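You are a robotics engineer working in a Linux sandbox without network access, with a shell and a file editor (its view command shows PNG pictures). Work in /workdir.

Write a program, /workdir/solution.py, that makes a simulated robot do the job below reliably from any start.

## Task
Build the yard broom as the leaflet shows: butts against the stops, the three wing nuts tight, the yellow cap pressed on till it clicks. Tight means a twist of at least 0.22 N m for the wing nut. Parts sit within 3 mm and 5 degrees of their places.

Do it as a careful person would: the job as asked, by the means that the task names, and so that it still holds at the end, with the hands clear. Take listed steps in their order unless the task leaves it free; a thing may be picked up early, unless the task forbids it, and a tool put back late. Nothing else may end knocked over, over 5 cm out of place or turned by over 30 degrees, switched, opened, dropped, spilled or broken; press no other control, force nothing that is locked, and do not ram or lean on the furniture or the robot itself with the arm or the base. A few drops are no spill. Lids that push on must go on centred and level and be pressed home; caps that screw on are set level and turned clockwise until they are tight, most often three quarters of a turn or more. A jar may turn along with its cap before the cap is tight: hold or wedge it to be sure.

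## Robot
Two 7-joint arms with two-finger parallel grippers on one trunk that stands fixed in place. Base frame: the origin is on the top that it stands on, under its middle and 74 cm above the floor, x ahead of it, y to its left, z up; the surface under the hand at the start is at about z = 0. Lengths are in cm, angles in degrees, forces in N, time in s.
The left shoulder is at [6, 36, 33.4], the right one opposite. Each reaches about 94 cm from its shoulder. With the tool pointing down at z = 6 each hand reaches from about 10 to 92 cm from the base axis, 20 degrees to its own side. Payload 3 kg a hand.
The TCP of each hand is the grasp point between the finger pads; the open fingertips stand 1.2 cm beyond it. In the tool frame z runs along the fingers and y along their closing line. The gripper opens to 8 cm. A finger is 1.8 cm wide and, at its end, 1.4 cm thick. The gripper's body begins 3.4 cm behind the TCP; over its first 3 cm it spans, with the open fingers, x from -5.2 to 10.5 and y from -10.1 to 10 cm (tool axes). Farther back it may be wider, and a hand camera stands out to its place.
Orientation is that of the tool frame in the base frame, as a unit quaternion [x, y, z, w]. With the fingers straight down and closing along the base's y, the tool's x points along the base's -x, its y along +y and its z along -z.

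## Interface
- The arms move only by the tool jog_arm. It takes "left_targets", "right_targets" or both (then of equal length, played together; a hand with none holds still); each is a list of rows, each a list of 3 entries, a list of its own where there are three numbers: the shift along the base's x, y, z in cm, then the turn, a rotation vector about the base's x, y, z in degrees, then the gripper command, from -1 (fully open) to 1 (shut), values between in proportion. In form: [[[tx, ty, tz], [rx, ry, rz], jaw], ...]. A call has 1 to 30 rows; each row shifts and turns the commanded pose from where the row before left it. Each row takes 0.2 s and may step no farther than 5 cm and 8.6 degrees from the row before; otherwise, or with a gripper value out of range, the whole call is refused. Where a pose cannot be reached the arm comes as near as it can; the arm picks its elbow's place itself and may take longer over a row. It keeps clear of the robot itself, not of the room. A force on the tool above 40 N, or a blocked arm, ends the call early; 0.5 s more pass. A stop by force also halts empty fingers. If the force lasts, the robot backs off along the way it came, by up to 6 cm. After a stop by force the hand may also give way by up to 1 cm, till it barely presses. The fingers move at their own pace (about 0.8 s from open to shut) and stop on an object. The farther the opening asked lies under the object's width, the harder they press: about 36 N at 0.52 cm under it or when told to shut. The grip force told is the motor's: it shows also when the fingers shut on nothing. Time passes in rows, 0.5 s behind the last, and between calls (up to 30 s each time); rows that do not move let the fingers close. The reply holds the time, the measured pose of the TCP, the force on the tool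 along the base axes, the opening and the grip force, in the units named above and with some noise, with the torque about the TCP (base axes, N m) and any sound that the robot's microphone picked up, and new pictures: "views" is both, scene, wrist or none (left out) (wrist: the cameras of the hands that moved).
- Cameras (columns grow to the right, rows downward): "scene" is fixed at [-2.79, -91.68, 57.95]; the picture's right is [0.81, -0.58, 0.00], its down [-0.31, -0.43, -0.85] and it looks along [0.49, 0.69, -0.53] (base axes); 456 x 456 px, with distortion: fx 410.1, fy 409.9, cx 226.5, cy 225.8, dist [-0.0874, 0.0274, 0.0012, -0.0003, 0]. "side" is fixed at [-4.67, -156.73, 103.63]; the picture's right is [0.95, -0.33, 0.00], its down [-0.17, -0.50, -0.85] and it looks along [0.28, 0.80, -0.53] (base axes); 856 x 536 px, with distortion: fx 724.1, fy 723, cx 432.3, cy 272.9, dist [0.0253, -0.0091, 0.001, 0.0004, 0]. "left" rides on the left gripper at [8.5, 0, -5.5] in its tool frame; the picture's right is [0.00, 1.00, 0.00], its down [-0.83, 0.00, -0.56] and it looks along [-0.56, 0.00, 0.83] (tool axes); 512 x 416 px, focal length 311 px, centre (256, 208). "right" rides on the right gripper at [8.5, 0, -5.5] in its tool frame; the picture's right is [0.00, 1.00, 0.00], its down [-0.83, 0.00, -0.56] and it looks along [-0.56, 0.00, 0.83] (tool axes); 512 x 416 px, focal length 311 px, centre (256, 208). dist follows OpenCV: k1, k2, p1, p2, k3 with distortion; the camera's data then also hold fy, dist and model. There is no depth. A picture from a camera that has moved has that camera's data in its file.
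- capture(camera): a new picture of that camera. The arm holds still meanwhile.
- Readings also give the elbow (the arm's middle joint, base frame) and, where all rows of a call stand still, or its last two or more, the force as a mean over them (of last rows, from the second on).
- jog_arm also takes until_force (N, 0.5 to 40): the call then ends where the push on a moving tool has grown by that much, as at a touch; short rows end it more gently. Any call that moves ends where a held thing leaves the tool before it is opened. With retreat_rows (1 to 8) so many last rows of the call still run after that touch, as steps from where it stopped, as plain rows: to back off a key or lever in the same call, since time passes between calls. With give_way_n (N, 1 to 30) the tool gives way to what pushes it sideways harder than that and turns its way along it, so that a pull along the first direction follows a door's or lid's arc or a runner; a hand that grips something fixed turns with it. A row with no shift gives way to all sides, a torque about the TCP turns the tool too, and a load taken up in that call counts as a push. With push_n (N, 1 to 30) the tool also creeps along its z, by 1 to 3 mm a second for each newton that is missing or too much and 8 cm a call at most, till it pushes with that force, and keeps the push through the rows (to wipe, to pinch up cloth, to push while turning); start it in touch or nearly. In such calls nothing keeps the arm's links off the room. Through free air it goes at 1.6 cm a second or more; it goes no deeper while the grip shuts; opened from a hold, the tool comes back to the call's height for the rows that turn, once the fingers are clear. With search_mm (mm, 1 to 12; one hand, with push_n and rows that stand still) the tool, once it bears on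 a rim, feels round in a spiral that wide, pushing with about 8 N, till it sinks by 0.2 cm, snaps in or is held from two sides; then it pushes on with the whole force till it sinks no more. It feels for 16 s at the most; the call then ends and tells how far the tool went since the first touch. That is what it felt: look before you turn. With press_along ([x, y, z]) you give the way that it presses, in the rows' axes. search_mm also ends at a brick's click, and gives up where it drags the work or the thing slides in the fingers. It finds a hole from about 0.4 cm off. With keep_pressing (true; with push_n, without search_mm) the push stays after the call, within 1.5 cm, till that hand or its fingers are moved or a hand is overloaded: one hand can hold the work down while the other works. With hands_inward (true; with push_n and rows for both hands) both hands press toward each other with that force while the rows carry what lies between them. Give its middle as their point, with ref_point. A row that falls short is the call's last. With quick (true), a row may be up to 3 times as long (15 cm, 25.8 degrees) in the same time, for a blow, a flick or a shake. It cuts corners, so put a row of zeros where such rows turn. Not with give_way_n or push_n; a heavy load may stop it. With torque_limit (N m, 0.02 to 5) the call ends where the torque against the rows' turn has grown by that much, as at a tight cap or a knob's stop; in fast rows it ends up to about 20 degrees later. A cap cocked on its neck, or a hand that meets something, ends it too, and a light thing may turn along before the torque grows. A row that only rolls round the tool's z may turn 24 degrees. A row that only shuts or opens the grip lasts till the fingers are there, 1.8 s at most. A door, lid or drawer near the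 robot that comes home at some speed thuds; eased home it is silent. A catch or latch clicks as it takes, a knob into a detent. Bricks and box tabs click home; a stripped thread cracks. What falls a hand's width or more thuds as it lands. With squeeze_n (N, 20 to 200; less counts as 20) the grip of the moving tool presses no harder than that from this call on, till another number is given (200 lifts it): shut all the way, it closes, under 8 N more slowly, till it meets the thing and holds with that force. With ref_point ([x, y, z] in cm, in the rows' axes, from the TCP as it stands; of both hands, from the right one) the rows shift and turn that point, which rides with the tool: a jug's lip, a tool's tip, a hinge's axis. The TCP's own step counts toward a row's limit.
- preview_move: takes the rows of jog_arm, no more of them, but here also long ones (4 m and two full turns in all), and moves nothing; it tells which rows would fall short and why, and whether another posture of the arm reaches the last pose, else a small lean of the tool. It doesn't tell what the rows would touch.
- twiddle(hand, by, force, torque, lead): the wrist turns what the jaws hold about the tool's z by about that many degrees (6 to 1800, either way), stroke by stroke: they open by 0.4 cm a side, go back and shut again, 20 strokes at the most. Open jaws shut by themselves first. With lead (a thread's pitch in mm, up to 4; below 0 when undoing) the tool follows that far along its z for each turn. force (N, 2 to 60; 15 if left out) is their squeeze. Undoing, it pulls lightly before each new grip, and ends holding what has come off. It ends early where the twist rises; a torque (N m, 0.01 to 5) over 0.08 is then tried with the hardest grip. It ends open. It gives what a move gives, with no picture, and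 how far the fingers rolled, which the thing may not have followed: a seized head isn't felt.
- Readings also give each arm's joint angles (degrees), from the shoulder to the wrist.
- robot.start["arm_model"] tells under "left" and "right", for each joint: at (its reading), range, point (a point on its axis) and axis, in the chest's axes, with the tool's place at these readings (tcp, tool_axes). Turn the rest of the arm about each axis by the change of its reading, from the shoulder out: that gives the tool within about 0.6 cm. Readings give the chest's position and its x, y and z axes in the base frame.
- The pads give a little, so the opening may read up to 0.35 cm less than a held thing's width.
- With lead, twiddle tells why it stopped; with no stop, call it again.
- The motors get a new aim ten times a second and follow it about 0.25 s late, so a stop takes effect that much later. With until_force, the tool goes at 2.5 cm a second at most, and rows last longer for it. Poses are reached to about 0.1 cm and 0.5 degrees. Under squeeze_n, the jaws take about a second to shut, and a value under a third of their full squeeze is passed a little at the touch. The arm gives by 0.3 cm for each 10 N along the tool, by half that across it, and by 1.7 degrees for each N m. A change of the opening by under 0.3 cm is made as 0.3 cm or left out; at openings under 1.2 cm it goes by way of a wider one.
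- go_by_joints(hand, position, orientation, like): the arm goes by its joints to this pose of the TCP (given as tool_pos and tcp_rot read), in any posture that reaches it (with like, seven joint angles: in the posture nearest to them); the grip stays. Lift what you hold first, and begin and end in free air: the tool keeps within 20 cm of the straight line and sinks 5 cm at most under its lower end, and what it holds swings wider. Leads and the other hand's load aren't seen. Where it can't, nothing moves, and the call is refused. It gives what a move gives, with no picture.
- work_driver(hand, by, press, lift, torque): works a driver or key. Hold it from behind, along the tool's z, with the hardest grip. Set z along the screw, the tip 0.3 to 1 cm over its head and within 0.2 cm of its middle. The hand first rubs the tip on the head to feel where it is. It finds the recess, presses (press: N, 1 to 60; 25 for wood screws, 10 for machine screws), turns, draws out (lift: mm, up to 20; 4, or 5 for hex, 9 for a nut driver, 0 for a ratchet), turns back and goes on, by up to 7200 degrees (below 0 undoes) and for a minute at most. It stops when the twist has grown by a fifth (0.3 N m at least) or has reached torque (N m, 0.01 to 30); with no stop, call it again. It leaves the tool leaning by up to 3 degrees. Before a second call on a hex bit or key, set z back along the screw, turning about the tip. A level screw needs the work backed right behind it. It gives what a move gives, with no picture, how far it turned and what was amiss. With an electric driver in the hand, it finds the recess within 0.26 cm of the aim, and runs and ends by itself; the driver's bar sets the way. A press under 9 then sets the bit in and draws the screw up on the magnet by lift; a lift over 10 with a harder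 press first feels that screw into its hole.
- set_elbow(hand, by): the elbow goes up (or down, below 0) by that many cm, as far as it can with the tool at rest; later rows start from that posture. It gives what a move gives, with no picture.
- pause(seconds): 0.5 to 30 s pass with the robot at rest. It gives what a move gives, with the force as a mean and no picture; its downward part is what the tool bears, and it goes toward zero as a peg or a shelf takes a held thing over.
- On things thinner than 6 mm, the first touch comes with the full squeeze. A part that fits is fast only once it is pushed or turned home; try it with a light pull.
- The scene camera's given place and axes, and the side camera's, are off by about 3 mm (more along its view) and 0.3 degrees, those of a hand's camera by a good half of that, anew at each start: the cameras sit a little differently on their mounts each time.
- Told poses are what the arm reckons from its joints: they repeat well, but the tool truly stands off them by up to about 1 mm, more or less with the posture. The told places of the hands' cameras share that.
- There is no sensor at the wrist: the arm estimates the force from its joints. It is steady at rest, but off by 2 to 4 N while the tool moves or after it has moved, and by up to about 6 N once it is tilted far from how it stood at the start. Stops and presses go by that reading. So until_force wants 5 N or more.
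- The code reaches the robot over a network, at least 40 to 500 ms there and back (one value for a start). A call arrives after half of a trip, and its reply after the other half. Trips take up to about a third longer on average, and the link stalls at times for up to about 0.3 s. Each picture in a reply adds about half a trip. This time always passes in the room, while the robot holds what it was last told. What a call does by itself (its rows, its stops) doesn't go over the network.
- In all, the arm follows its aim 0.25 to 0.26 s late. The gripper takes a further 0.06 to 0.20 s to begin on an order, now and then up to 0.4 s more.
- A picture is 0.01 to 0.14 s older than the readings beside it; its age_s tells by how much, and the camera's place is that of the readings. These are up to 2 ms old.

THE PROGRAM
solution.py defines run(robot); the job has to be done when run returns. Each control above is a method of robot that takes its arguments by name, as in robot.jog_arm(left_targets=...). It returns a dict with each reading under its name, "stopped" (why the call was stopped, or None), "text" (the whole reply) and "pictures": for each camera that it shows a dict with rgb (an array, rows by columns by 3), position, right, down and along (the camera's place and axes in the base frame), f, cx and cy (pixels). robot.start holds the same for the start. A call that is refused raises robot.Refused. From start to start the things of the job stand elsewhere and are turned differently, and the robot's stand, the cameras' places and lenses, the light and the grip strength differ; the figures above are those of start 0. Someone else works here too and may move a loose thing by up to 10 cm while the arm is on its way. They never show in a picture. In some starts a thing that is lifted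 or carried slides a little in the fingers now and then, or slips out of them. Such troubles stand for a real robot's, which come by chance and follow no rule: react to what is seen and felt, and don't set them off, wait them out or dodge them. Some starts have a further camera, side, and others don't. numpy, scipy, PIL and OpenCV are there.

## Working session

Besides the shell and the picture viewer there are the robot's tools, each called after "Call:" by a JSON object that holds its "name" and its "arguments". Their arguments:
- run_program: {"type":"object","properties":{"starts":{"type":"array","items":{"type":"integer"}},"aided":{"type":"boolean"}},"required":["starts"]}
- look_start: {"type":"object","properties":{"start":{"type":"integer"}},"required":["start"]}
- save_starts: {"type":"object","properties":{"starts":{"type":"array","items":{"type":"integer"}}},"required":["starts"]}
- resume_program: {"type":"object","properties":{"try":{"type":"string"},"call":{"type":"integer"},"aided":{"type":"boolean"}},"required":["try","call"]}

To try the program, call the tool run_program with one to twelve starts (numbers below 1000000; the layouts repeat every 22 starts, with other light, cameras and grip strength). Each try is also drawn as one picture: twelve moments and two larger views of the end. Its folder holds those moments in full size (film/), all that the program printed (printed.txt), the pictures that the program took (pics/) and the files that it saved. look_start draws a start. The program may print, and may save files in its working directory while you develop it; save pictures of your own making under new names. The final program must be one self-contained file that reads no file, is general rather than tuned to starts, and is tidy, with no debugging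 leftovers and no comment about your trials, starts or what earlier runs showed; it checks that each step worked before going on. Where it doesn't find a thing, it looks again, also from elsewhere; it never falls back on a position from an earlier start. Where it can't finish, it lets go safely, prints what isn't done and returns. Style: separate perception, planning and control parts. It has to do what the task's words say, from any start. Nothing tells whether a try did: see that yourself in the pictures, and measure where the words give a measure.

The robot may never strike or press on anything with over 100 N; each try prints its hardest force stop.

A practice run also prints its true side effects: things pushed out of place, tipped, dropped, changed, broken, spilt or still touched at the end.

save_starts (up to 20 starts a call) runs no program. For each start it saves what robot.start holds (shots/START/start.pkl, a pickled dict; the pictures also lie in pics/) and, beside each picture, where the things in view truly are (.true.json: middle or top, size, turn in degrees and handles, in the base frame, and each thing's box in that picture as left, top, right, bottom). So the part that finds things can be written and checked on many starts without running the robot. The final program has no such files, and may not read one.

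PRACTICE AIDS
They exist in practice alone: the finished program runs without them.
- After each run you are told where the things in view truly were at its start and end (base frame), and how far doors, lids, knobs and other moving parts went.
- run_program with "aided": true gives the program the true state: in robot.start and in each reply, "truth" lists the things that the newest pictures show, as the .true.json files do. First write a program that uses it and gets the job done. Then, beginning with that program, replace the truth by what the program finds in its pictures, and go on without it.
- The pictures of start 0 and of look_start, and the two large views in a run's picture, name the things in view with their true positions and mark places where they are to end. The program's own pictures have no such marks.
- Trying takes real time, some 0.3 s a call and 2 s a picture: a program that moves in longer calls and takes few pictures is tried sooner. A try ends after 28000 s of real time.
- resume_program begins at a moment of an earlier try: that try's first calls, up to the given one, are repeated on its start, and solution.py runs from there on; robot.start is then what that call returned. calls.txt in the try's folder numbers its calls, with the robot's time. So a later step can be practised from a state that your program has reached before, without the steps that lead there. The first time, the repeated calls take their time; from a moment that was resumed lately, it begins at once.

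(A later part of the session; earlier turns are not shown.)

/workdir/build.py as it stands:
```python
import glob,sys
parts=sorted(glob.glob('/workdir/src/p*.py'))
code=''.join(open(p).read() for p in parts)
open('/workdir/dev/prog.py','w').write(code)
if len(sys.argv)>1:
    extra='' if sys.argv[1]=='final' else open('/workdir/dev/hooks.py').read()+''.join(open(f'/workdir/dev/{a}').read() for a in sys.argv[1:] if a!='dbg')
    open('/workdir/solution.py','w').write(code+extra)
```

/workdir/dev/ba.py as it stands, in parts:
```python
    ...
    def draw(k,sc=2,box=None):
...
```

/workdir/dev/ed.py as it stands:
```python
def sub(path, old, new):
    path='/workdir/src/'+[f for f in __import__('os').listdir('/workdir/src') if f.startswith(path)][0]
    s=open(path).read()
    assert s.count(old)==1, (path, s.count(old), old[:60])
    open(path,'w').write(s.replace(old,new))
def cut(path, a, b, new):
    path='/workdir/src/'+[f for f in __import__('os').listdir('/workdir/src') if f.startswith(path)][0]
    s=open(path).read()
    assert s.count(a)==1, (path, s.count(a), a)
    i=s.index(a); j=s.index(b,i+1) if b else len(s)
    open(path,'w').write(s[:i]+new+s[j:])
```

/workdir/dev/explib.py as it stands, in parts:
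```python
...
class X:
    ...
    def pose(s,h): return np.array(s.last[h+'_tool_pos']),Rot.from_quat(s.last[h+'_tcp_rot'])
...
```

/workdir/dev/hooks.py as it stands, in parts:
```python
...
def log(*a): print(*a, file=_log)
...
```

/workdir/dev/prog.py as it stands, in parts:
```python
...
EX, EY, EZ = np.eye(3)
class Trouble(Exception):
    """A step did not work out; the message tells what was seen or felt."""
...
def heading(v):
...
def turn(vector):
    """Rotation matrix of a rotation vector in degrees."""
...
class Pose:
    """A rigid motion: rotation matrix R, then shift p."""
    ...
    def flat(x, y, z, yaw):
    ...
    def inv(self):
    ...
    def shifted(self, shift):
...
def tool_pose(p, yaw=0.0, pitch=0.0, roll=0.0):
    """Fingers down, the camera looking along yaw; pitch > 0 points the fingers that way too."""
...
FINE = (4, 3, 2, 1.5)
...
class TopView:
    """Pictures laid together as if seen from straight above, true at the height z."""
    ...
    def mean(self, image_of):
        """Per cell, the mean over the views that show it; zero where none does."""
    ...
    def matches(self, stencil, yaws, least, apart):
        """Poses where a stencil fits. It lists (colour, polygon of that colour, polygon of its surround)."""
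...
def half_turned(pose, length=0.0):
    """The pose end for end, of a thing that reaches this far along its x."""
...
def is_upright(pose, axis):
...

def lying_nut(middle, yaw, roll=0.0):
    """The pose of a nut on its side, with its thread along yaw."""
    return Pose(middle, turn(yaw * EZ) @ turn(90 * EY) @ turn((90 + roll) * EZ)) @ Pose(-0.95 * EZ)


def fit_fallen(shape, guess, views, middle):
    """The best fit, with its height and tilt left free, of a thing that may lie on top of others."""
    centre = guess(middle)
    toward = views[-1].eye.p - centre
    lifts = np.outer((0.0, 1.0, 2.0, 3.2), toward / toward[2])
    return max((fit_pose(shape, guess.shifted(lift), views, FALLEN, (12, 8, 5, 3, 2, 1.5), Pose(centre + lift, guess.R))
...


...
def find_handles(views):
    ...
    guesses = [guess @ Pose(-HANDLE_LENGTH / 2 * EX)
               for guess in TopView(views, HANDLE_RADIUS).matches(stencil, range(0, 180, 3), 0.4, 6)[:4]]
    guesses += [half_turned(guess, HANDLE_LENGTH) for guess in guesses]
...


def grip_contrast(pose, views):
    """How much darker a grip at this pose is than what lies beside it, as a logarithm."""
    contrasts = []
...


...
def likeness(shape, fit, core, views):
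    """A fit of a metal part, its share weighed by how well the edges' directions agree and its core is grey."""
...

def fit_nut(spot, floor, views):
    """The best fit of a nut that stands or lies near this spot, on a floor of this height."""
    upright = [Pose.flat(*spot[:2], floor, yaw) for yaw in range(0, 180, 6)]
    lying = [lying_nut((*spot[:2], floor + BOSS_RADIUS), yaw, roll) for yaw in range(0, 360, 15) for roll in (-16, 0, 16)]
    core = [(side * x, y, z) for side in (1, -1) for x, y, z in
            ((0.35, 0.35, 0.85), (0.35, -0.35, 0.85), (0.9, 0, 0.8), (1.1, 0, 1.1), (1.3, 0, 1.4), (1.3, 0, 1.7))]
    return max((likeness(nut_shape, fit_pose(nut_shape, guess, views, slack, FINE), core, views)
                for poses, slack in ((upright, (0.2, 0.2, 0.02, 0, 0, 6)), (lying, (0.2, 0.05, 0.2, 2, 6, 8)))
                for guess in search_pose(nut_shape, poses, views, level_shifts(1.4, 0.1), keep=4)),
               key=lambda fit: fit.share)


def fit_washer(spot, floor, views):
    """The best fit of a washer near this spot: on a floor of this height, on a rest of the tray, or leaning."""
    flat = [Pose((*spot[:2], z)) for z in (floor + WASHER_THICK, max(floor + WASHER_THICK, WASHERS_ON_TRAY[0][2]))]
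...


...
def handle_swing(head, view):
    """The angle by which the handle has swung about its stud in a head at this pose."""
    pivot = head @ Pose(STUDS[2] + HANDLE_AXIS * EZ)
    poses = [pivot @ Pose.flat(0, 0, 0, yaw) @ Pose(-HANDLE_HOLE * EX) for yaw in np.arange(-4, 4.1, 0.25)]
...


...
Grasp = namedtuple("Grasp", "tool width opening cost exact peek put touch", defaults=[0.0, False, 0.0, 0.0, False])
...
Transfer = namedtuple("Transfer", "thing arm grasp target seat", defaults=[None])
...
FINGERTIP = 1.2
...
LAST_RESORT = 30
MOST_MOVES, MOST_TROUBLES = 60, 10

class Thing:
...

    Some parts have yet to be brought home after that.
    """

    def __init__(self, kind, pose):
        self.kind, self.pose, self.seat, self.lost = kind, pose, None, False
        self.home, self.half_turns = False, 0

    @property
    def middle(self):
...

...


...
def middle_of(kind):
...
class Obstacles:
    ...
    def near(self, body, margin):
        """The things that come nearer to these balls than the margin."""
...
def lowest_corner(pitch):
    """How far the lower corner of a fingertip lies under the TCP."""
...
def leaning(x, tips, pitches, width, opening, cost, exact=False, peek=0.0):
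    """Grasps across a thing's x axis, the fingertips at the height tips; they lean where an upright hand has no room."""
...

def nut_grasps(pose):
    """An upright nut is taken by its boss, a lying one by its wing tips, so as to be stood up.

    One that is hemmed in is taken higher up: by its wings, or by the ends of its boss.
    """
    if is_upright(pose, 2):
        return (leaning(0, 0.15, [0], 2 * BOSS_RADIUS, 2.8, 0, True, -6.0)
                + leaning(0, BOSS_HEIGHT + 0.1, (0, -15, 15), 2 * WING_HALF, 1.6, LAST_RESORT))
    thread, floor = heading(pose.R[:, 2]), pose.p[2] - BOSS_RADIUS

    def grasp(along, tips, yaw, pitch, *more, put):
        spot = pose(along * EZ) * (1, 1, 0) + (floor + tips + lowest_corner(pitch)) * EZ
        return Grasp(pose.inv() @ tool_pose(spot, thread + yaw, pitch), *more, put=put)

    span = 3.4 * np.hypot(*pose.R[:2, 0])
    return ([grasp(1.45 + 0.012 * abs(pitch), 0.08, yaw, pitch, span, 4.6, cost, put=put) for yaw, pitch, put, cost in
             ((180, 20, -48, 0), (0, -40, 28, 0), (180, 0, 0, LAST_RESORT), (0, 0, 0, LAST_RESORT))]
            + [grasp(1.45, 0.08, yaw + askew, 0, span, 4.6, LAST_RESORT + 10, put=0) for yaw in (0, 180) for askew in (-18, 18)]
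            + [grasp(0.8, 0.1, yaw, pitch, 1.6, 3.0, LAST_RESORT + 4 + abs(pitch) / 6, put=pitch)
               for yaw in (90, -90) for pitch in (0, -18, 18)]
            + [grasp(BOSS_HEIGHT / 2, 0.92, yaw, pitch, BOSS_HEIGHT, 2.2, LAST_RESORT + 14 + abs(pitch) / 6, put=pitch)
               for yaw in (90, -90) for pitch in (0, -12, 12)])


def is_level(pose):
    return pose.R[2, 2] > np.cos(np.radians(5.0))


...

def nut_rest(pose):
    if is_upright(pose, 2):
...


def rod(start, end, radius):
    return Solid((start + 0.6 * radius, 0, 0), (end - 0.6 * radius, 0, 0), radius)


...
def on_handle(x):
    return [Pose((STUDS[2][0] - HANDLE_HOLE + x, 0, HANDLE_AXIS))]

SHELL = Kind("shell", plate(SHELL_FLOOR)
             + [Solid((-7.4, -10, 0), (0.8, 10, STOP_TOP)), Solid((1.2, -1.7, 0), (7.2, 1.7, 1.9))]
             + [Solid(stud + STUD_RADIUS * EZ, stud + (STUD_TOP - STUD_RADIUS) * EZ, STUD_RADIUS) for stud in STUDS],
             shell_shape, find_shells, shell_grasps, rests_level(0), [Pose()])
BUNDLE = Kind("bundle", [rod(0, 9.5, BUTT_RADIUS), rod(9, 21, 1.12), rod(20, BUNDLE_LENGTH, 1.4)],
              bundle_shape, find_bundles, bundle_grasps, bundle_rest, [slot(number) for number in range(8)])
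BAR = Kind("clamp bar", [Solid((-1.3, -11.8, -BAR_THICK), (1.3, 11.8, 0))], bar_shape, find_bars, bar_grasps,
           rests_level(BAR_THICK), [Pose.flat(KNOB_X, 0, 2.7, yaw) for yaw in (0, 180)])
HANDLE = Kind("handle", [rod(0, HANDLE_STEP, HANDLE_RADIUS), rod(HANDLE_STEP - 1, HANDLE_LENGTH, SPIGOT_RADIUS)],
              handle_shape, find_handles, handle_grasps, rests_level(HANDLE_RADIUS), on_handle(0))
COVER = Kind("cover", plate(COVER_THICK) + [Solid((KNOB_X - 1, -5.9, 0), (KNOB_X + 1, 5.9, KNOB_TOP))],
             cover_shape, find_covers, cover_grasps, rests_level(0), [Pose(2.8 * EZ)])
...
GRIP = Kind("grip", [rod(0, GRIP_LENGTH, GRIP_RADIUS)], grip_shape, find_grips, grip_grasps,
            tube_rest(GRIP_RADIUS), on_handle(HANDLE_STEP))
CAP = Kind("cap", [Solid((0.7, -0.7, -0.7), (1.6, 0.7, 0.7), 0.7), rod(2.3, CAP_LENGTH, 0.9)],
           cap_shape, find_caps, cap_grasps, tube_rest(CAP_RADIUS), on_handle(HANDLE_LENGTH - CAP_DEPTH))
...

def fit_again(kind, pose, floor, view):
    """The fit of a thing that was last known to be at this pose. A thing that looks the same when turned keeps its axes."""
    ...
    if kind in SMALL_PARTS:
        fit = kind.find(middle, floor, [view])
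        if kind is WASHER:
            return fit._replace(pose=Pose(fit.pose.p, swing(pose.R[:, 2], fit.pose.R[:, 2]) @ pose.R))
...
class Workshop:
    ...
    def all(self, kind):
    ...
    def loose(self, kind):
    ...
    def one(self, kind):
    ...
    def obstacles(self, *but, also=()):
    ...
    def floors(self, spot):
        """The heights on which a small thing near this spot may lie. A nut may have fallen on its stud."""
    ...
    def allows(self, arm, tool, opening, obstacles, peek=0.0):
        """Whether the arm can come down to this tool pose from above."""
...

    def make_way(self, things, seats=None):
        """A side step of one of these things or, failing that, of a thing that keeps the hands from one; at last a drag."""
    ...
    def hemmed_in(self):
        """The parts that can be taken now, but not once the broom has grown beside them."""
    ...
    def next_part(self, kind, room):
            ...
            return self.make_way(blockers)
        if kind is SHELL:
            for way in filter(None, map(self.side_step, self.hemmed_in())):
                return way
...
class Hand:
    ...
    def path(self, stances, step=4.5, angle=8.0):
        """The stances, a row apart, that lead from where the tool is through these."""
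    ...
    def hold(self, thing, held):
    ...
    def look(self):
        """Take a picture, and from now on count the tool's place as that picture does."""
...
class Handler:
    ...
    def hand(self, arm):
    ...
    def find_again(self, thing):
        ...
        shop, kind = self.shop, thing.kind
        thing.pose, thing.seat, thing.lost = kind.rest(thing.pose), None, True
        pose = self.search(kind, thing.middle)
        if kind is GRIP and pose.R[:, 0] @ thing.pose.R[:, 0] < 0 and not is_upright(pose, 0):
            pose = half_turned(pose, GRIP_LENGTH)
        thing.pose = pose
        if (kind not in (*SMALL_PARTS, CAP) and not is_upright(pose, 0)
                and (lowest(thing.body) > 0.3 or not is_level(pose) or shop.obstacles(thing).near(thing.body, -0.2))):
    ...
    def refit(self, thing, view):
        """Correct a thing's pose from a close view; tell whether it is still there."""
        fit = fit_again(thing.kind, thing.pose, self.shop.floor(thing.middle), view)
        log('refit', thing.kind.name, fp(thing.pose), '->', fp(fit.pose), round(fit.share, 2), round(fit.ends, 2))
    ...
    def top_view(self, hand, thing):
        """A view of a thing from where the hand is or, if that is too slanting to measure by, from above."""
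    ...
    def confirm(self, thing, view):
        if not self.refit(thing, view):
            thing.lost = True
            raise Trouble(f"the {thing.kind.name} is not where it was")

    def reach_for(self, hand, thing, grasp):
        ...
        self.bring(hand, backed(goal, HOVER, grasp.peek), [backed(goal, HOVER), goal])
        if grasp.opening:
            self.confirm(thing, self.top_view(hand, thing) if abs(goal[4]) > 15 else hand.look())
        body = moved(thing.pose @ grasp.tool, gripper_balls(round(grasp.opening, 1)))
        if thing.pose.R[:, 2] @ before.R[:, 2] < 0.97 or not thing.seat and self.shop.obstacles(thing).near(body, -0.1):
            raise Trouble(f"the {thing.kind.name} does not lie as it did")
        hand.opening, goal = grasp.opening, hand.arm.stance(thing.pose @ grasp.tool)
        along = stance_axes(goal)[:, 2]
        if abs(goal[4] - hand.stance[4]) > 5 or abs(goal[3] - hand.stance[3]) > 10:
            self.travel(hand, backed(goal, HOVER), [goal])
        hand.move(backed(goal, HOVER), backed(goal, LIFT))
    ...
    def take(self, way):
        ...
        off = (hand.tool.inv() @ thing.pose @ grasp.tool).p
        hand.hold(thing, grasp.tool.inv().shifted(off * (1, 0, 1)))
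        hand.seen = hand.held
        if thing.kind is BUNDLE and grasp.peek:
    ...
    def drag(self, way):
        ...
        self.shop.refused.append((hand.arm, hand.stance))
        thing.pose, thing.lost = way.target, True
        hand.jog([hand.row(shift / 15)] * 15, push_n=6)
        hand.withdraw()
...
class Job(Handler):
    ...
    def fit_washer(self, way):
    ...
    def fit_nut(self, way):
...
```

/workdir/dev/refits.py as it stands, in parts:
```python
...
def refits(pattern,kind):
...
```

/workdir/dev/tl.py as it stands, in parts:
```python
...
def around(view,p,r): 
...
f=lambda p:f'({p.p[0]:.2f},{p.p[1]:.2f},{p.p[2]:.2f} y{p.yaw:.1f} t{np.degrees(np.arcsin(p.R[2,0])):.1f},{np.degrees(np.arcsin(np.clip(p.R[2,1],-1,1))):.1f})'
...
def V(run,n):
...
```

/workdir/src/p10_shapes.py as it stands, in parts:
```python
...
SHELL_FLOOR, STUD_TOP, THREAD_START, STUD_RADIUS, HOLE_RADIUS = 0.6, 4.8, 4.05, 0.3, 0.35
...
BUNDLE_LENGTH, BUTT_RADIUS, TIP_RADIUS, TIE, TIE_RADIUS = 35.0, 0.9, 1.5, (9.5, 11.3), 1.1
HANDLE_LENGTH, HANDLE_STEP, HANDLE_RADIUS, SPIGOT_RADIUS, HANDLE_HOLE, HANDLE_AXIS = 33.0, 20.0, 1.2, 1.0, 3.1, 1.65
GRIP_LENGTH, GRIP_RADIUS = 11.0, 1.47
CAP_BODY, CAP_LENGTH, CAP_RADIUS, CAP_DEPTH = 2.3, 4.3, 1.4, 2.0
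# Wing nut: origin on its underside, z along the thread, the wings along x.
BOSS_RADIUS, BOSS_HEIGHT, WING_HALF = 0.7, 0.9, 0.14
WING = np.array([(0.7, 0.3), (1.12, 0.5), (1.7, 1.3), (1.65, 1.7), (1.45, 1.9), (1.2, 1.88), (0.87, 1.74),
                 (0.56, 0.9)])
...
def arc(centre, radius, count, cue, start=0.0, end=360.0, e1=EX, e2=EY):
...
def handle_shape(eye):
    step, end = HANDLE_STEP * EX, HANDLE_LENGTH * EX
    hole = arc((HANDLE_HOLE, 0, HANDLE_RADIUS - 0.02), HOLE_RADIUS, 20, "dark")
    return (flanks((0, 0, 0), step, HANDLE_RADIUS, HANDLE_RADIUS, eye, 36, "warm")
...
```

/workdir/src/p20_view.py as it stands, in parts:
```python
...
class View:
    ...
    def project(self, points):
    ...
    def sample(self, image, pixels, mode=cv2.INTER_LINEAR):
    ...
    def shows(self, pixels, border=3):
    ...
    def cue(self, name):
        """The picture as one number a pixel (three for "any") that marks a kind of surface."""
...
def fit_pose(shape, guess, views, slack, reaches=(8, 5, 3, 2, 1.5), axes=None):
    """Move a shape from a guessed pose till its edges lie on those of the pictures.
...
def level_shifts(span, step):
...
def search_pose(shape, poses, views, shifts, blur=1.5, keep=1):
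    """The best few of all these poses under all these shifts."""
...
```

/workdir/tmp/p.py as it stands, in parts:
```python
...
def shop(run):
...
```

View /workdir/tmp/m.png

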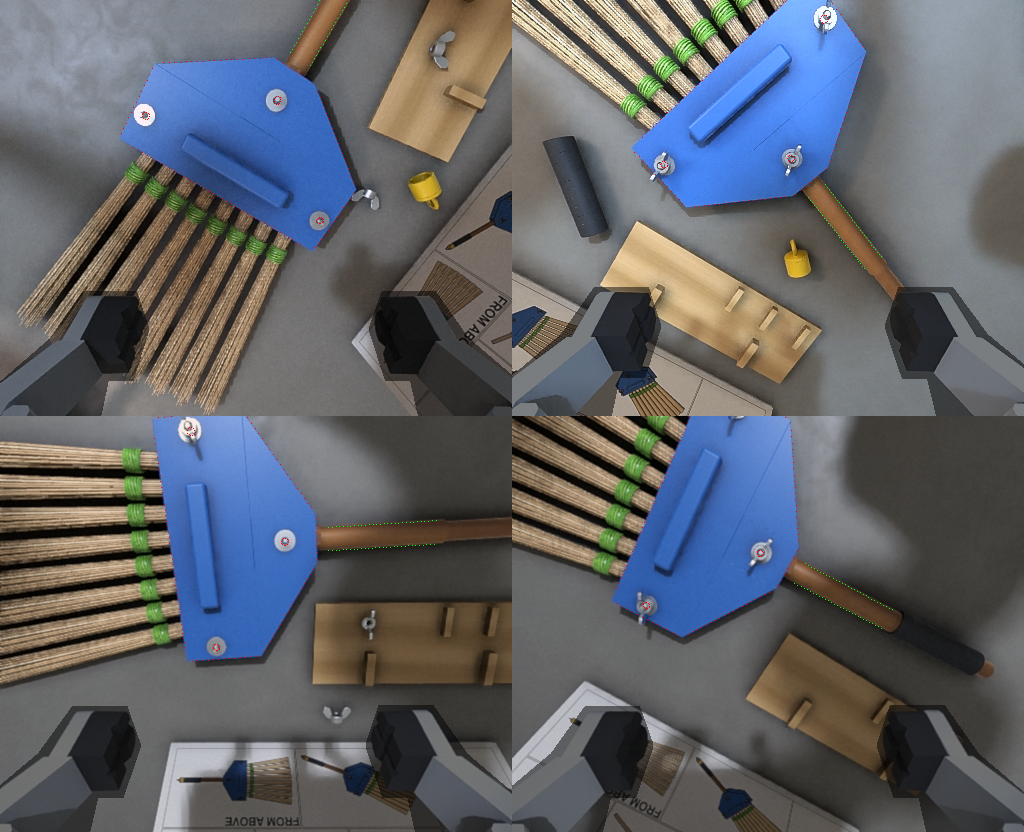

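```bash
cd /workdir; cat > tmp/h1.py <<'EOF'
import sys,re; sys.path.insert(0,'/workdir/dev')
from refits import *
ims=[]
for run,n,a,b,sh in refits('040*','handle'):
    v=V(run,n)
    if a.p[2]<1.4 or 'start41' in run or 'start36' in run:
        h=b(HANDLE_HOLE*EX+1.2*EZ)
        print(run,n,f(b),b.inv()(v.eye.p),sh,v.shows(v.project([h]))[0])
        if v.shows(v.project([h]))[0]:
            ims.append(cv2.resize(draw(v,[],2,around(v,h,60),1.4),(200,200)))
from PIL import Image
ims+= [ims[0]*0]*(-len(ims)%6)
Image.fromarray(np.vstack([np.hstack(ims[k:k+6]) for k in range(0,len(ims),6)])).save('/workdir/tmp/m.png')
EOF
python3 tmp/h1.py
```

```text
040_start34 229 (11.33,-13.04,1.18 y4.4 t0.0,0.0) [ 7.467 -0.102 12.783] 0.75 False
040_start34 240 (53.54,-56.08,1.20 y95.0 t0.0,0.0) [ 7.659 -0.157 12.873] 0.6 False
040_start34 692 (53.70,-55.83,1.20 y97.6 t0.0,0.0) [-0.997  0.215 12.754] 0.26 True
040_start35 60 (18.58,15.50,1.20 y3.8 t0.0,0.0) [ 7.455  0.065 12.894] 0.83 False
040_start35 72 (20.25,59.67,1.20 y-12.0 t0.0,0.0) [ 7.324 -0.119 12.943] 0.84 False
040_start35 330 (20.36,59.68,1.19 y-12.0 t0.0,0.0) [-0.959 -0.11  12.882] 0.79 True
040_start36 65 (21.51,17.57,1.19 y0.7 t0.0,0.0) [ 7.931 -0.086 12.705] 0.64 False
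040_start36 76 (56.35,-14.00,1.20 y91.2 t0.0,0.0) [ 7.643 -0.157 12.745] 0.76 False
040_start36 436 (56.32,-13.86,1.20 y91.1 t0.0,0.0) [-0.346  0.008 12.676] 0.78 True
040_start37 131 (13.11,-1.32,1.18 y-3.7 t0.0,0.0) [ 7.594 -0.189 12.827] 0.83 False
040_start37 143 (64.39,-16.37,1.20 y-77.8 t0.0,0.0) [ 7.411 -0.275 12.978] 0.65 False
040_start37 523 (64.55,-16.33,1.20 y-78.2 t0.0,0.0) [-0.61  -0.303 12.918] 0.58 True
040_start38 82 (22.58,26.35,1.21 y-2.1 t0.0,0.0) [ 7.587  0.21  12.634] 0.68 False
040_start38 94 (16.40,54.93,1.20 y57.7 t0.0,0.0) [ 7.497  0.156 12.814] 0.87 False
040_start38 369 (16.35,54.96,1.20 y57.4 t0.0,0.0) [-0.614  0.088 12.674] 0.86 True
040_start39 65 (23.44,17.19,1.20 y2.6 t0.0,0.0) [ 7.928  0.161 12.845] 0.86 False
040_start39 77 (17.31,22.00,1.20 y-87.7 t0.0,0.0) [ 7.526  0.188 13.125] 0.71 False
040_start40 444 (21.88,26.54,1.21 y-0.4 t0.0,0.0) [-0.827 -0.086 12.978] 0.75 True
040_start41 66 (13.12,16.93,1.19 y9.0 t0.0,0.0) [12.764  0.139 12.726] 0.04 False
040_start41 398 (3.39,23.15,0.82 y12.3 t1.8,0.1) [14.432  0.133 12.509] 0.54 False
040_start42 69 (21.04,25.45,1.21 y4.4 t0.0,0.0) [ 7.45   0.298 12.697] 0.61 False
040_start42 80 (21.11,25.52,1.20 y3.8 t0.0,0.0) [ 7.585  0.046 12.798] 0.59 False
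040_start42 92 (22.21,51.70,1.20 y64.4 t0.0,0.0) [ 7.724  0.299 12.858] 0.8 False
040_start42 321 (22.15,51.82,1.20 y64.1 t0.0,0.0) [-0.781 -0.009 12.758] 0.72 True
040_start43 68 (21.95,16.60,1.18 y0.2 t0.0,0.0) [ 7.618 -0.301 12.548] 0.71 False
040_start43 80 (15.34,67.43,1.20 y15.6 t0.0,0.0) [ 6.724 -0.021 12.638] 0.67 False
040_start43 399 (15.22,67.55,1.20 y14.7 t0.0,0.0) [-0.72  -0.155 12.449] 0.57 True
040_start44 530 (21.86,-13.60,1.20 y-0.1 t0.0,0.0) [-0.743  0.268 12.841] 0.75 True
040_start45 73 (20.24,28.23,1.19 y-0.8 t0.0,0.0) [ 7.787  0.035 12.848] 0.81 False
040_start45 86 (24.39,58.52,1.20 y58.8 t0.0,0.0) [ 7.756 -0.183 12.978] 0.83 False
040_start45 377 (24.46,58.86,1.20 y58.0 t0.0,0.0) [-1.026 -0.151 12.938] 0.76 True
```

View /workdir/tmp/m.png

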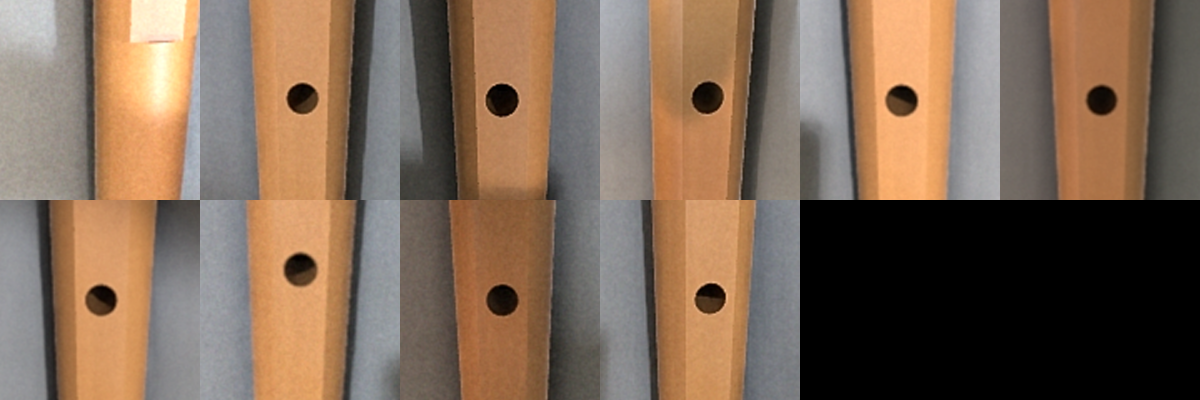

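```bash
cd /workdir; cat > tmp/e4.py <<'EOF'
import sys; sys.path.insert(0,'/workdir/dev')
from ed import *
sub('p10','HANDLE_LENGTH, HANDLE_STEP, HANDLE_RADIUS, SPIGOT_RADIUS, HANDLE_HOLE, HANDLE_AXIS = 33.0, 20.0, 1.2, 1.0, 3.1, 1.65',
 'HANDLE_LENGTH, HANDLE_STEP, HANDLE_RADIUS, SPIGOT_RADIUS, HANDLE_HOLE, HANDLE_FLAT = 33.0, 20.0, 1.2, 1.0, 3.1, 1.05')
sub('p10','arc((HANDLE_HOLE, 0, HANDLE_RADIUS - 0.02), HOLE_RADIUS','arc((HANDLE_HOLE, 0, HANDLE_FLAT), HOLE_RADIUS')
sub('p40','HANDLE_HOLE + x, 0, HANDLE_AXIS))]','HANDLE_HOLE + x, 0, SHELL_FLOOR + HANDLE_FLAT))]')
sub('p30','STUDS[2] + HANDLE_AXIS * EZ','STUDS[2] + (SHELL_FLOOR + HANDLE_FLAT) * EZ')
sub('p10','''# Wing nut: origin on its underside, z along the thread, the wings along x.
BOSS_RADIUS, BOSS_HEIGHT, WING_HALF = 0.7, 0.9, 0.14''','''# Wing nut: origin on its underside, z along the thread, the wings along x. Lying on both wings, its thread dips.
BOSS_RADIUS, BOSS_HEIGHT, WING_HALF, NUT_DIP = 0.7, 0.9, 0.14, 29.0''')
cut('p30','def lying_nut(middle, yaw, roll=0.0):','def fit_fallen(','''def lying_nut(spot, yaw, dip=0.0, roll=0.0):
    """The pose of a nut on its side, with the top of its boss over this spot of the floor and its thread along yaw."""
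    axes = turn(yaw * EZ) @ turn((90 + dip) * EY) @ turn((90 + roll) * EZ)
    return Pose(spot + BOSS_RADIUS * np.cos(np.radians(dip)) * EZ, axes) @ Pose(-BOSS_HEIGHT * EZ)


def nut_rest(pose, floor=0.0):
    """How a nut comes to rest from this pose: on its base, on the side of its boss, or on boss and wings."""
    if is_upright(pose, 2):
        return Pose.flat(*pose.p[:2], floor, pose.yaw)
    return lying_nut((*pose(BOSS_HEIGHT * EZ)[:2], floor), heading(pose.R[:, 2]), NUT_DIP * (pose.R[2, 2] < -0.25))


''')
cut('p40','def nut_rest(pose):','def rod(','')
cut('p30','def fit_nut(spot, floor, views):','def fit_washer(','''def fit_nut(spot, floor, views):
    """The best fit of a nut that stands or lies near this spot, on a floor of this height."""
    spot, yaws, aslant = (*spot[:2], floor), range(0, 360, 15), (0.2, 0.05, 0.2, 2, 6, 8)
    rests = [([Pose.flat(*spot, yaw) for yaw in range(0, 180, 6)], (0.2, 0.2, 0.02, 0, 0, 6)),
             ([lying_nut(spot, yaw, 0, roll) for yaw in yaws for roll in (-16, 0, 16)], aslant),
             ([lying_nut(spot, yaw, NUT_DIP) for yaw in yaws], (0.2, 0.1, 0.2, 1, 6, 3))]
    core = [(side * x, y, z) for side in (1, -1) for x, y, z in
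            ((0.35, 0.35, 0.85), (0.35, -0.35, 0.85), (0.9, 0, 0.8), (1.1, 0, 1.1), (1.3, 0, 1.4), (1.3, 0, 1.7))]
    best = max((likeness(nut_shape, fit_pose(nut_shape, guess, views, slack, FINE), core, views) for poses, slack in rests
                for guess in search_pose(nut_shape, poses, views, level_shifts(1.4, 0.1), keep=4)), key=lambda fit: fit.share)
    return best._replace(pose=nut_rest(best.pose, floor))


''')
cut('p40','def nut_grasps(pose):','def is_level(','''def nut_grasps(pose):
    """An upright nut is taken by its boss; a lying one by its wing tips, so as to be stood up or, if it dips, laid flat.

    One that is hemmed in is taken higher up: by its wings, or by the ends of its boss.
    """
    if is_upright(pose, 2):
        return (leaning(0, 0.15, [0], 2 * BOSS_RADIUS, 2.8, 0, True, -6.0)
                + leaning(0, BOSS_HEIGHT + 0.1, (0, -15, 15), 2 * WING_HALF, 1.6, LAST_RESORT))
    thread, dips = heading(pose.R[:, 2]), pose.R[2, 2] < -0.25
    floor, span = pose(BOSS_HEIGHT * EZ)[2] - BOSS_RADIUS * np.hypot(*pose.R[:2, 2]), 2 * WING[:, 0].max()

    def grasp(along, tips, yaw, pitch, *more, put):
        spot = pose(along * EZ) * (1, 1, 0) + (floor + tips + lowest_corner(pitch)) * EZ
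        return Grasp(pose.inv() @ tool_pose(spot, thread + yaw, pitch), *more, put=put, touch=dips and tips < 0.2)

    tippings = (((180, 0, -NUT_DIP), (0, 0, NUT_DIP), (180, 15, 15 - NUT_DIP), (0, -15, NUT_DIP - 15)) if dips
                else ((180, 20, -48), (0, -40, 28)))
    return ([grasp(1.45 + 0.012 * abs(pitch), 0.08, yaw, pitch, span, 4.6, LAST_RESORT * dips, put=put) for yaw, pitch, put in tippings]
            + [grasp(1.45, 0.08, yaw + askew, 0, span, 4.6, LAST_RESORT + 3 * dips + abs(askew) / 2, put=0)
               for askew in (0, -18, 18) for yaw in (0, 180)]
            + [grasp(0.8, 0.1, yaw, pitch, 1.6, 3.0, LAST_RESORT + 4 + abs(pitch) / 6, put=pitch)
               for yaw in (90, -90) for pitch in (0, -18, 18)]
            + [grasp(BOSS_HEIGHT / 2, 0.92, yaw, pitch, BOSS_HEIGHT, 2.2, LAST_RESORT + 14 + abs(pitch) / 6, put=pitch)
               for yaw in (90, -90) for pitch in (0, -12, 12)])


''')
sub('p40','def fit_again(kind, pose, floor, view):','def fit_again(kind, pose, floors, view):')
sub('p40','''        fit = kind.find(middle, floor, [view])
''','''        fit = max((kind.find(middle, floor, [view]) for floor in floors), key=lambda fit: fit.share)
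''')
sub('p60','self.shop.floor(thing.middle), view)','self.shop.floors(thing.middle), view)')
# handle roll
sub('p30','''def grip_contrast(pose, views):''','''def on_its_hole(handle, view):
    """A handle's pose slid along to where its hole shows, and how far it lies rolled; on its side, if the hole does not show."""
    disc, ring = (arc((HANDLE_HOLE, 0, HANDLE_FLAT), radius, 12, "").points for radius in (0.2, 0.5))
    slides, rolls = np.arange(-1.5, 1.51, 0.05), np.arange(-62, 63, 2)
    points = np.array([np.vstack([disc, ring]) @ turn(roll * EX).T for roll in rolls]) + slides[:, None, None, None] * EX
    shades = np.log(view.sample(view.cue("light"), view.project(handle(points))) + 6)
    contrasts = np.sort(shades[..., 12:])[..., :4].mean(-1) - shades[..., :12].mean(-1)
    if contrasts.max() < 0.35:
        return handle, 90.0
    slide, roll = ndimage.center_of_mass(np.maximum(contrasts - 0.8 * contrasts.max(), 0))
    return handle @ Pose((slides[0] + 0.05 * slide) * EX), rolls[0] + 2.0 * roll


def grip_contrast(pose, views):''')
sub('p40','''    Some parts have yet to be brought home after that.
''','''    Some parts have yet to be brought home after that. The pose of the handle leaves out how far it lies rolled.
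''')
sub('p40','self.home, self.half_turns = False, 0\n\n    @property','self.home, self.half_turns, self.roll = False, 0, 0.0\n\n    @property')
sub('p40','MOST_MOVES, MOST_TROUBLES = 60, 10','MOST_MOVES, MOST_TROUBLES, MOST_ROLL = 60, 10, 9.0')
sub('p40','''    def make_way(self, things, seats=None):''','''    def rolling(self, handle):
        """A stroke of the shut fingers across the handle that rolls its hole toward the top; None if there is no room."""
        others, aside = self.obstacles(handle), HANDLE_RADIUS * np.radians(np.clip(handle.roll, -55, 55))
        shift = aside * handle.pose.R[:, 1]
        for x, yaw, arm in itertools.product((15, 12.5, 17.5), (90, -90), self.arms):
            tool = tool_pose((x, -aside / 2, HANDLE_RADIUS + FINGERTIP), yaw)
            if (not others.near(handle.body + (*shift, 0), 0.1)
                    and all(self.allows(arm, (handle.pose @ tool).shifted(share * shift), 0.0, others) for share in (0, 2))):
                return Transfer(handle, arm, Grasp(tool, 0.0, 0.0, touch=True), handle.pose.shifted(2 * shift))
        return None

    def make_way(self, things, seats=None):''')
sub('p40','''        if kind is SHELL:
            for way in filter(None, map(self.side_step, self.hemmed_in())):''','''        if kind is HANDLE and abs(self.one(HANDLE).roll) > MOST_ROLL:
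            return self.rolling(self.one(HANDLE)) or self.make_way(self.loose(HANDLE))
        if kind is SHELL:
            for way in filter(None, map(self.side_step, self.hemmed_in())):''')
sub('p60','''        if grasp.opening:
            self.confirm(thing, self.top_view(hand, thing) if abs(goal[4]) > 15 else hand.look())
''','''        if grasp.opening:
            view = self.top_view(hand, thing) if abs(goal[4]) > 15 else hand.look()
            self.confirm(thing, view)
            if thing.kind is HANDLE and grasp.peek:
                thing.pose, thing.roll = on_its_hole(thing.pose, view)
                log('ROLL', thing.roll)
                if abs(thing.roll) > MOST_ROLL:
                    raise Trouble("the hole of the handle does not face up")
''')
sub('p60','''        hand.hold(thing, grasp.tool.inv().shifted(off * (1, 0, 1)))
''','''        hand.hold(thing, grasp.tool.inv().shifted(off * (1, 0, 1)) @ Pose(R=turn(thing.roll * bool(grasp.peek) * EX)))
''')
sub('p60','''        thing.pose, thing.seat, thing.lost = kind.rest(thing.pose), None, True
''','''        thing.pose, thing.seat, thing.lost, thing.roll = kind.rest(thing.pose), None, True, 0.0
''')
sub('p30','''               for guess in TopView(views, HANDLE_RADIUS).matches(stencil, range(0, 180, 3), 0.4, 6)[:4]]''','''               for guess in TopView(views, HANDLE_RADIUS).matches(stencil, range(0, 180, 3), 0.4, 18)[:2]]''')
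EOF
python3 tmp/e4.py; python3 build.py; cat > tmp/h2.py <<'EOF'
import sys,re; sys.path.insert(0,'/workdir/dev')
from refits import *
for run,n,a,b,sh in refits('0[34]*','handle'):
    try: v=V(run,n)
    except Exception: continue
    if a.p[2]<1.4 and b.inv()(v.eye.p)[0]<1:
        t=time.time(); fit=fit_again(HANDLE,a,[0],v)
        p,r=on_its_hole(fit.pose,v)
        print(run,n,f(b),sh,'->',f(fit.pose),round(fit.share,2),'slide',fit.pose.inv()(p.p)[0].round(2),'roll',round(r,1),round(time.time()-t,2))
EOF
python3 tmp/h2.py; grep -h "in hand handle" runs/040_start3[5-8]*/log.txt runs/040_start4[0-5]*/log.txt | head -30
```

```text
036_start23 451 (21.29,-10.12,1.20 y88.2 t0.0,0.0) 0.65 -> (21.36,-10.12,1.20 y88.4 t0.0,0.0) 0.64 slide -0.06 roll -1.2 0.08
036_start24 576 (20.25,22.29,1.20 y-87.5 t0.0,0.0) 0.15 -> (20.14,22.28,1.20 y-87.3 t0.0,0.0) 0.13 slide 0.0 roll 90.0 0.07
036_start24 591 (18.08,24.71,1.20 y-83.3 t0.0,0.0) 0.4 -> (18.03,25.52,1.20 y-83.6 t0.0,0.0) 0.43 slide 0.0 roll 90.0 0.08
036_start24 606 (18.39,22.22,1.20 y-83.3 t0.0,0.0) 0.62 -> (18.39,22.23,1.20 y-83.3 t0.0,0.0) 0.66 slide 0.03 roll 3.9 0.07
036_start25 363 (21.89,-4.03,1.20 y89.6 t0.0,0.0) 0.67 -> (21.97,-4.03,1.20 y89.8 t0.0,0.0) 0.56 slide -0.06 roll -2.7 0.07
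036_start26 377 (19.09,-12.06,1.20 y87.5 t0.0,0.0) 0.6 -> (19.17,-12.06,1.20 y87.7 t0.0,0.0) 0.51 slide -0.06 roll -2.0 0.09
036_start27 505 (18.60,55.45,1.20 y14.5 t0.0,0.0) 0.82 -> (18.60,55.44,1.20 y14.5 t0.0,0.0) 0.79 slide -0.07 roll -1.6 0.08
036_start30 364 (20.90,75.42,1.20 y-32.2 t0.0,0.0) 0.74 -> (19.93,76.02,1.20 y-32.2 t0.0,0.0) 0.72 slide 1.14 roll 1.4 0.07
036_start30 386 (21.21,57.93,1.20 y11.5 t0.0,0.0) 0.73 -> (21.35,57.94,1.20 y11.6 t0.0,0.0) 0.74 slide -0.14 roll -1.6 0.08
036_start31 341 (12.86,60.13,1.20 y33.6 t0.0,0.0) 0.86 -> (12.89,60.14,1.20 y33.6 t0.0,0.0) 0.86 slide -0.05 roll -0.4 0.07
036_start33 526 (15.49,-13.07,1.20 y-4.3 t0.0,0.0) 0.72 -> (15.62,-13.22,1.20 y-3.8 t0.0,0.0) 0.87 slide -0.13 roll -6.3 0.07
040_start34 692 (53.70,-55.83,1.20 y97.6 t0.0,0.0) 0.26 -> (52.58,-57.19,1.20 y95.0 t0.0,0.0) 0.57 slide 0.0 roll 90.0 0.08
040_start35 330 (20.36,59.68,1.19 y-12.0 t0.0,0.0) 0.79 -> (20.36,59.65,1.20 y-11.9 t0.0,0.0) 0.8 slide -0.06 roll -1.3 0.08
040_start36 436 (56.32,-13.86,1.20 y91.1 t0.0,0.0) 0.78 -> (56.33,-13.79,1.20 y91.1 t0.0,0.0) 0.78 slide -0.09 roll -2.4 0.07
040_start37 523 (64.55,-16.33,1.20 y-78.2 t0.0,0.0) 0.58 -> (64.46,-16.34,1.20 y-78.1 t0.0,0.0) 0.53 slide -0.04 roll -11.0 0.07
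040_start38 369 (16.35,54.96,1.20 y57.4 t0.0,0.0) 0.86 -> (16.38,55.00,1.20 y57.4 t0.0,0.0) 0.92 slide -0.07 roll -2.5 0.07
040_start40 444 (21.88,26.54,1.21 y-0.4 t0.0,0.0) 0.75 -> (22.04,26.47,1.21 y-0.2 t0.0,0.0) 0.69 slide -0.13 roll -3.4 0.07
040_start42 321 (22.15,51.82,1.20 y64.1 t0.0,0.0) 0.72 -> (22.18,51.93,1.20 y63.8 t0.0,0.0) 0.75 slide -0.11 roll -1.3 0.07
040_start43 399 (15.22,67.55,1.20 y14.7 t0.0,0.0) 0.57 -> (15.31,67.54,1.20 y15.3 t0.0,0.0) 0.69 slide -0.77 roll 1.2 0.08
040_start44 530 (21.86,-13.60,1.20 y-0.1 t0.0,0.0) 0.75 -> (21.99,-13.63,1.21 y0.0 t0.0,0.0) 0.75 slide -0.15 roll -3.7 0.07
040_start45 377 (24.46,58.86,1.20 y58.0 t0.0,0.0) 0.76 -> (24.47,58.86,1.20 y58.0 t0.0,0.0) 0.88 slide -0.07 roll -11.8 0.08
in hand handle [-0.01 -0.01  0.1 ] [ 0.04  0.13 -0.21] 0.7 0.5
in hand handle [0.06 0.   0.02] [-0.15  0.75 -0.18] 0.68 0.4
in hand handle [ 0.   -0.01 -0.01] [ 0.02 -0.06  0.03] 0.65 0.5
in hand handle [0.04 0.03 0.05] [ 7.42  0.48 -0.06] 0.72 0.45
in hand handle [ 0.01 -0.   -0.03] [ 1.25  0.02 -0.05] 0.85 0.58
in hand handle [0.03 0.01 0.03] [-0.59  0.48 -0.13] 0.8 0.5
in hand handle [0.01 0.   0.02] [ 0.45  0.11 -0.28] 0.85 0.64
in hand handle [ 0.   -0.02  0.01] [0.52 0.28 0.01] 0.74 0.7
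in hand handle [-0.01 -0.01  0.01] [-0.06 -0.22  0.1 ] 0.72 0.6
in hand handle [-0.   -0.    0.08] [ 0.4   1.39 -0.18] 0.85 0.67
in hand handle [0.01 0.01 0.03] [-0.2   0.38 -0.01] 0.88 0.6
in hand handle [ 0.02 -0.    0.03] [-0.12  0.3   0.  ] 0.81 0.56
in hand handle [0.01 0.01 0.1 ] [ 0.23  0.47 -0.12] 0.84 0.62
in hand handle [0.01 0.   0.01] [0.44 0.26 0.06] 0.75 0.58
in hand handle [-0.   -0.02 -0.03] [-0.37 -0.26  0.02] 0.67 0.5
in hand handle [-0.02 -0.    0.13] [-0.15  0.62 -0.01] 0.88 0.7
in hand handle [ 0.04 -0.01  0.03] [-0.32  0.31 -0.04] 0.77 0.5
in hand handle [ 0.01 -0.    0.02] [0.04 0.35 0.08] 0.75 0.5
in hand handle [0.   0.03 0.1 ] [ 7.81  0.41 -0.12] 0.8 0.45
in hand handle [ 0.05 -0.    0.  ] [ 0.04  0.37 -0.05] 0.82 0.56
in hand handle [0.   0.   0.02] [-0.11  0.33 -0.06] 0.79 0.5
```

```bash
cd /workdir; python3 - <<'EOF'
import sys; sys.path.insert(0,'/workdir/dev')
from ed import *
sub('p40','= 60, 10, 9.0','= 60, 10, 13.0')
sub('p60','''                    raise Trouble("the hole of the handle does not face up")''','''                    thing.lost = True
                    raise Trouble("the hole of the handle does not face up")''')
sub('p60','''        thing.pose, thing.seat, thing.lost, thing.roll = kind.rest(thing.pose), None, True, 0.0
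''','''        thing.pose, thing.seat, thing.lost = kind.rest(thing.pose), None, True
''')
sub('p60','''            pose = half_turned(pose, GRIP_LENGTH)
        thing.pose = pose
''','''            pose = half_turned(pose, GRIP_LENGTH)
        thing.pose, thing.roll = pose, thing.roll * (np.linalg.norm(pose.p - thing.pose.p) < 1.0)
''')
sub('p60','''        thing.pose, thing.lost = way.target, True
''','''        thing.pose, thing.lost, thing.roll = way.target, True, 0.0
''')
EOF
python3 build.py; cat > tmp/r1.py <<'EOF'
import sys,re; sys.path.insert(0,'/workdir/dev')
from refits import *
import collections
kinds=[BAR,COVER,SHELL,BUNDLE,GRIP,CAP,HANDLE]
for k in kinds:
    rows=[]
    for run,n,a,b,sh in refits('040*',k.name):
        v=V(run,n); fit=fit_again(k,a,[0],v); m=middle_of(k)
        d=np.linalg.norm(fit.pose(m)-b(m)); rows.append((sh,fit.share,d))
        if d>0.3 and max(sh,fit.share)>0.4 or (sh>0.45)!=(fit.share>0.45): print('  ',k.name,run,n,f(a),f(b),sh,'->',f(fit.pose),round(fit.share,2))
    r=np.array(rows); print(k.name,len(r),r.mean(0),flush=True)
EOF
python3 tmp/r1.py 2>&1 | cut -c1-230
```

```text
   clamp bar 040_start34 557 (55.99,4.66,2.17 y0.0 t0.0,0.0) (55.97,4.62,2.03 y0.2 t0.0,0.8) 0.89 -> (55.96,5.36,2.17 y0.1 t-0.0,-0.4) 0.95
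   clamp bar 040_start34 626 (55.97,4.62,2.03 y0.2 t0.0,0.8) (56.09,4.63,2.03 y0.6 t0.0,1.0) 0.91 -> (56.08,5.30,2.18 y0.6 t-0.0,-0.2) 1.0
   clamp bar 040_start34 654 (56.09,4.63,2.03 y0.6 t0.0,1.0) (56.11,4.60,2.02 y0.6 t0.0,1.0) 0.88 -> (56.10,5.35,2.18 y0.5 t-0.0,-0.2) 0.95
clamp bar 26 [0.942 0.949 0.089]
   cover 040_start35 494 (41.94,15.31,2.80 y90.0 t0.0,0.0) (41.70,15.30,2.80 y90.4 t0.7,-1.2) 0.39 -> (41.94,15.31,2.87 y90.1 t0.8,-0.4) 0.94
   cover 040_start38 748 (40.94,25.22,2.80 y85.2 t0.0,0.0) (41.26,25.43,2.98 y85.9 t-0.2,-0.3) 0.74 -> (40.65,25.18,2.71 y85.8 t0.2,-0.3) 0.94
   cover 040_start42 598 (40.10,25.64,2.80 y94.4 t0.0,0.0) (39.96,26.36,2.83 y91.9 t0.1,0.0) 0.38 -> (40.01,24.94,2.80 y91.9 t0.0,0.0) 1.0
cover 204 [0.764 0.969 0.048]
shell 212 [0.859 0.859 0.005]
   bundle 040_start34 311 (20.85,-27.65,0.90 y-95.4 t1.0,0.0) (20.39,-27.83,0.90 y-93.9 t1.0,0.0) 0.45 -> (20.65,-28.99,0.90 y-95.1 t1.0,0.0) 0.64
   bundle 040_start34 1022 (57.74,22.64,0.90 y-177.7 t1.0,0.0) (56.16,22.88,0.90 y-177.1 t1.0,0.0) 0.82 -> (55.72,22.85,0.90 y-177.1 t1.0,0.0) 0.86
   bundle 040_start36 329 (34.19,73.28,0.90 y-76.0 t1.0,0.0) (33.85,73.66,0.90 y-75.5 t1.0,0.0) 0.71 -> (34.23,73.07,0.90 y-76.0 t1.0,0.0) 0.85
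   bundle 040_start36 605 (32.23,17.76,1.59 y-102.6 t5.6,0.1) (33.25,17.16,1.58 y-105.0 t5.5,0.1) 0.45 -> (31.74,16.51,1.56 y-104.5 t5.6,0.1) 0.52
   bundle 040_start36 630 (37.14,9.30,0.90 y-98.0 t1.0,0.0) (37.09,9.74,0.90 y-97.8 t1.0,0.0) 0.78 -> (37.14,9.37,0.90 y-98.0 t1.0,0.0) 0.71
   bundle 040_start36 853 (41.75,13.99,3.51 y-96.9 t5.6,0.1) (41.99,15.80,3.34 y-97.2 t5.6,0.1) 0.24 -> (42.75,15.66,3.13 y-96.8 t5.6,0.1) 0.41
   bundle 040_start37 198 (58.73,32.42,0.90 y159.2 t1.0,0.0) (59.25,32.26,0.90 y159.4 t1.0,0.0) 0.7 -> (59.70,32.09,0.88 y159.4 t1.0,0.0) 0.74
   bundle 040_start39 251 (10.82,10.16,0.90 y-81.0 t1.0,0.0) (10.77,10.06,0.90 y-80.4 t1.0,0.0) 0.88 -> (10.92,9.60,0.90 y-80.5 t1.0,0.0) 0.84
   bundle 040_start40 136 (24.76,-19.03,0.90 y44.5 t1.0,0.0) (24.68,-19.00,0.90 y44.5 t1.0,0.0) 0.62 -> (24.95,-18.79,0.90 y44.6 t1.0,0.0) 0.68
   bundle 040_start41 216 (40.75,4.43,0.89 y-89.4 t1.0,0.0) (40.82,4.01,0.89 y-89.3 t1.0,0.0) 0.65 -> (40.81,4.31,0.89 y-89.3 t1.0,0.0) 0.7
   bundle 040_start41 625 (37.92,4.17,1.12 y-88.5 t3.9,-0.1) (37.92,1.85,1.12 y-89.2 t3.9,-0.1) 0.6 -> (37.93,1.41,1.12 y-89.2 t3.9,-0.1) 0.73
   bundle 040_start41 677 (37.57,3.68,2.26 y-89.5 t2.4,0.1) (39.03,3.98,2.28 y-93.3 t2.5,0.1) 0.29 -> (38.24,5.38,2.32 y-89.8 t2.6,0.1) 0.41
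   bundle 040_start42 249 (20.40,13.57,0.90 y-98.8 t1.0,0.0) (20.24,14.08,0.90 y-98.2 t1.0,0.0) 0.63 -> (20.10,12.95,0.90 y-98.2 t1.0,0.0) 0.76
   bundle 040_start43 779 (40.11,5.48,0.90 y-93.1 t1.0,0.0) (40.05,5.39,0.90 y-93.1 t1.0,0.0) 0.84 -> (40.04,5.09,0.90 y-93.1 t1.0,0.0) 0.88
   bundle 040_start45 102 (40.77,66.02,0.90 y-14.8 t1.0,0.0) (41.12,65.94,0.90 y-15.0 t1.0,0.0) 0.65 -> (40.79,66.02,0.90 y-15.0 t1.0,0.0) 0.73
bundle 190 [0.735 0.743 0.077]
   grip 040_start41 60 (16.58,5.31,1.47 y-75.0 t0.0,0.0) (16.10,4.75,1.47 y-69.6 t0.0,0.0) 0.26 -> (16.05,5.31,1.47 y-74.6 t0.0,0.0) 0.94
   grip 040_start42 1011 (39.49,42.27,1.60 y92.9 t0.0,0.0) (39.49,42.69,1.59 y92.9 t0.0,0.0) 0.57 -> (39.51,42.31,1.60 y92.9 t0.0,0.0) 0.67
   grip 040_start43 60 (77.27,59.41,1.47 y-165.0 t0.0,0.0) (77.24,60.03,1.47 y-167.1 t0.0,0.0) 0.42 -> (77.13,60.49,1.47 y-164.3 t0.0,0.0) 0.68
grip 123 [0.808 0.818 0.016]
cap 24 [0.832 0.832 0.006]
   handle 040_start34 692 (53.54,-56.08,1.20 y95.0 t0.0,0.0) (53.70,-55.83,1.20 y97.6 t0.0,0.0) 0.26 -> (52.58,-57.19,1.20 y95.0 t0.0,0.0) 0.57
   handle 040_start35 347 (41.87,16.33,1.65 y89.8 t0.0,0.0) (41.93,16.57,1.29 y90.4 t0.1,0.0) 0.56 -> (41.92,15.73,1.30 y90.4 t0.0,-0.0) 0.6
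   handle 040_start37 541 (33.12,10.29,1.65 y73.8 t0.0,0.0) (33.15,10.30,1.37 y74.1 t-0.6,0.0) 0.64 -> (32.84,9.42,1.20 y73.9 t0.1,-0.0) 0.63
   handle 040_start37 900 (33.29,10.45,1.65 y73.0 t0.0,0.0) (34.50,10.45,1.63 y74.9 t0.0,0.0) 0.19 -> (33.49,10.62,1.62 y70.0 t-0.3,-0.0) 0.85
   handle 040_start38 388 (41.14,26.44,1.65 y86.3 t0.0,0.0) (41.07,26.41,1.89 y86.6 t-0.4,0.0) 0.82 -> (41.00,24.97,1.85 y86.6 t-0.4,0.0) 0.86
   handle 040_start40 459 (38.85,16.28,1.65 y89.6 t0.0,0.0) (38.91,16.55,1.38 y89.6 t-0.8,0.0) 0.57 -> (38.91,14.94,1.66 y89.4 t-0.4,-0.0) 0.64
   handle 040_start42 339 (39.99,26.39,1.65 y94.1 t0.0,0.0) (39.94,26.57,1.71 y93.8 t-0.2,0.1) 0.66 -> (40.05,24.96,1.79 y93.8 t-0.3,-0.0) 0.73
   handle 040_start44 550 (34.09,-2.32,1.65 y-81.7 t0.0,0.0) (34.08,-2.56,1.35 y-81.4 t-0.8,0.0) 0.71 -> (33.91,-1.38,1.39 y-81.3 t-0.1,0.0) 0.66
   handle 040_start45 393 (39.90,26.38,1.65 y93.9 t0.0,0.0) (39.91,26.56,1.36 y94.2 t-0.5,0.0) 0.67 -> (39.98,25.54,1.35 y94.2 t-0.0,0.0) 0.7
handle 72 [0.742 0.763 0.169]
```

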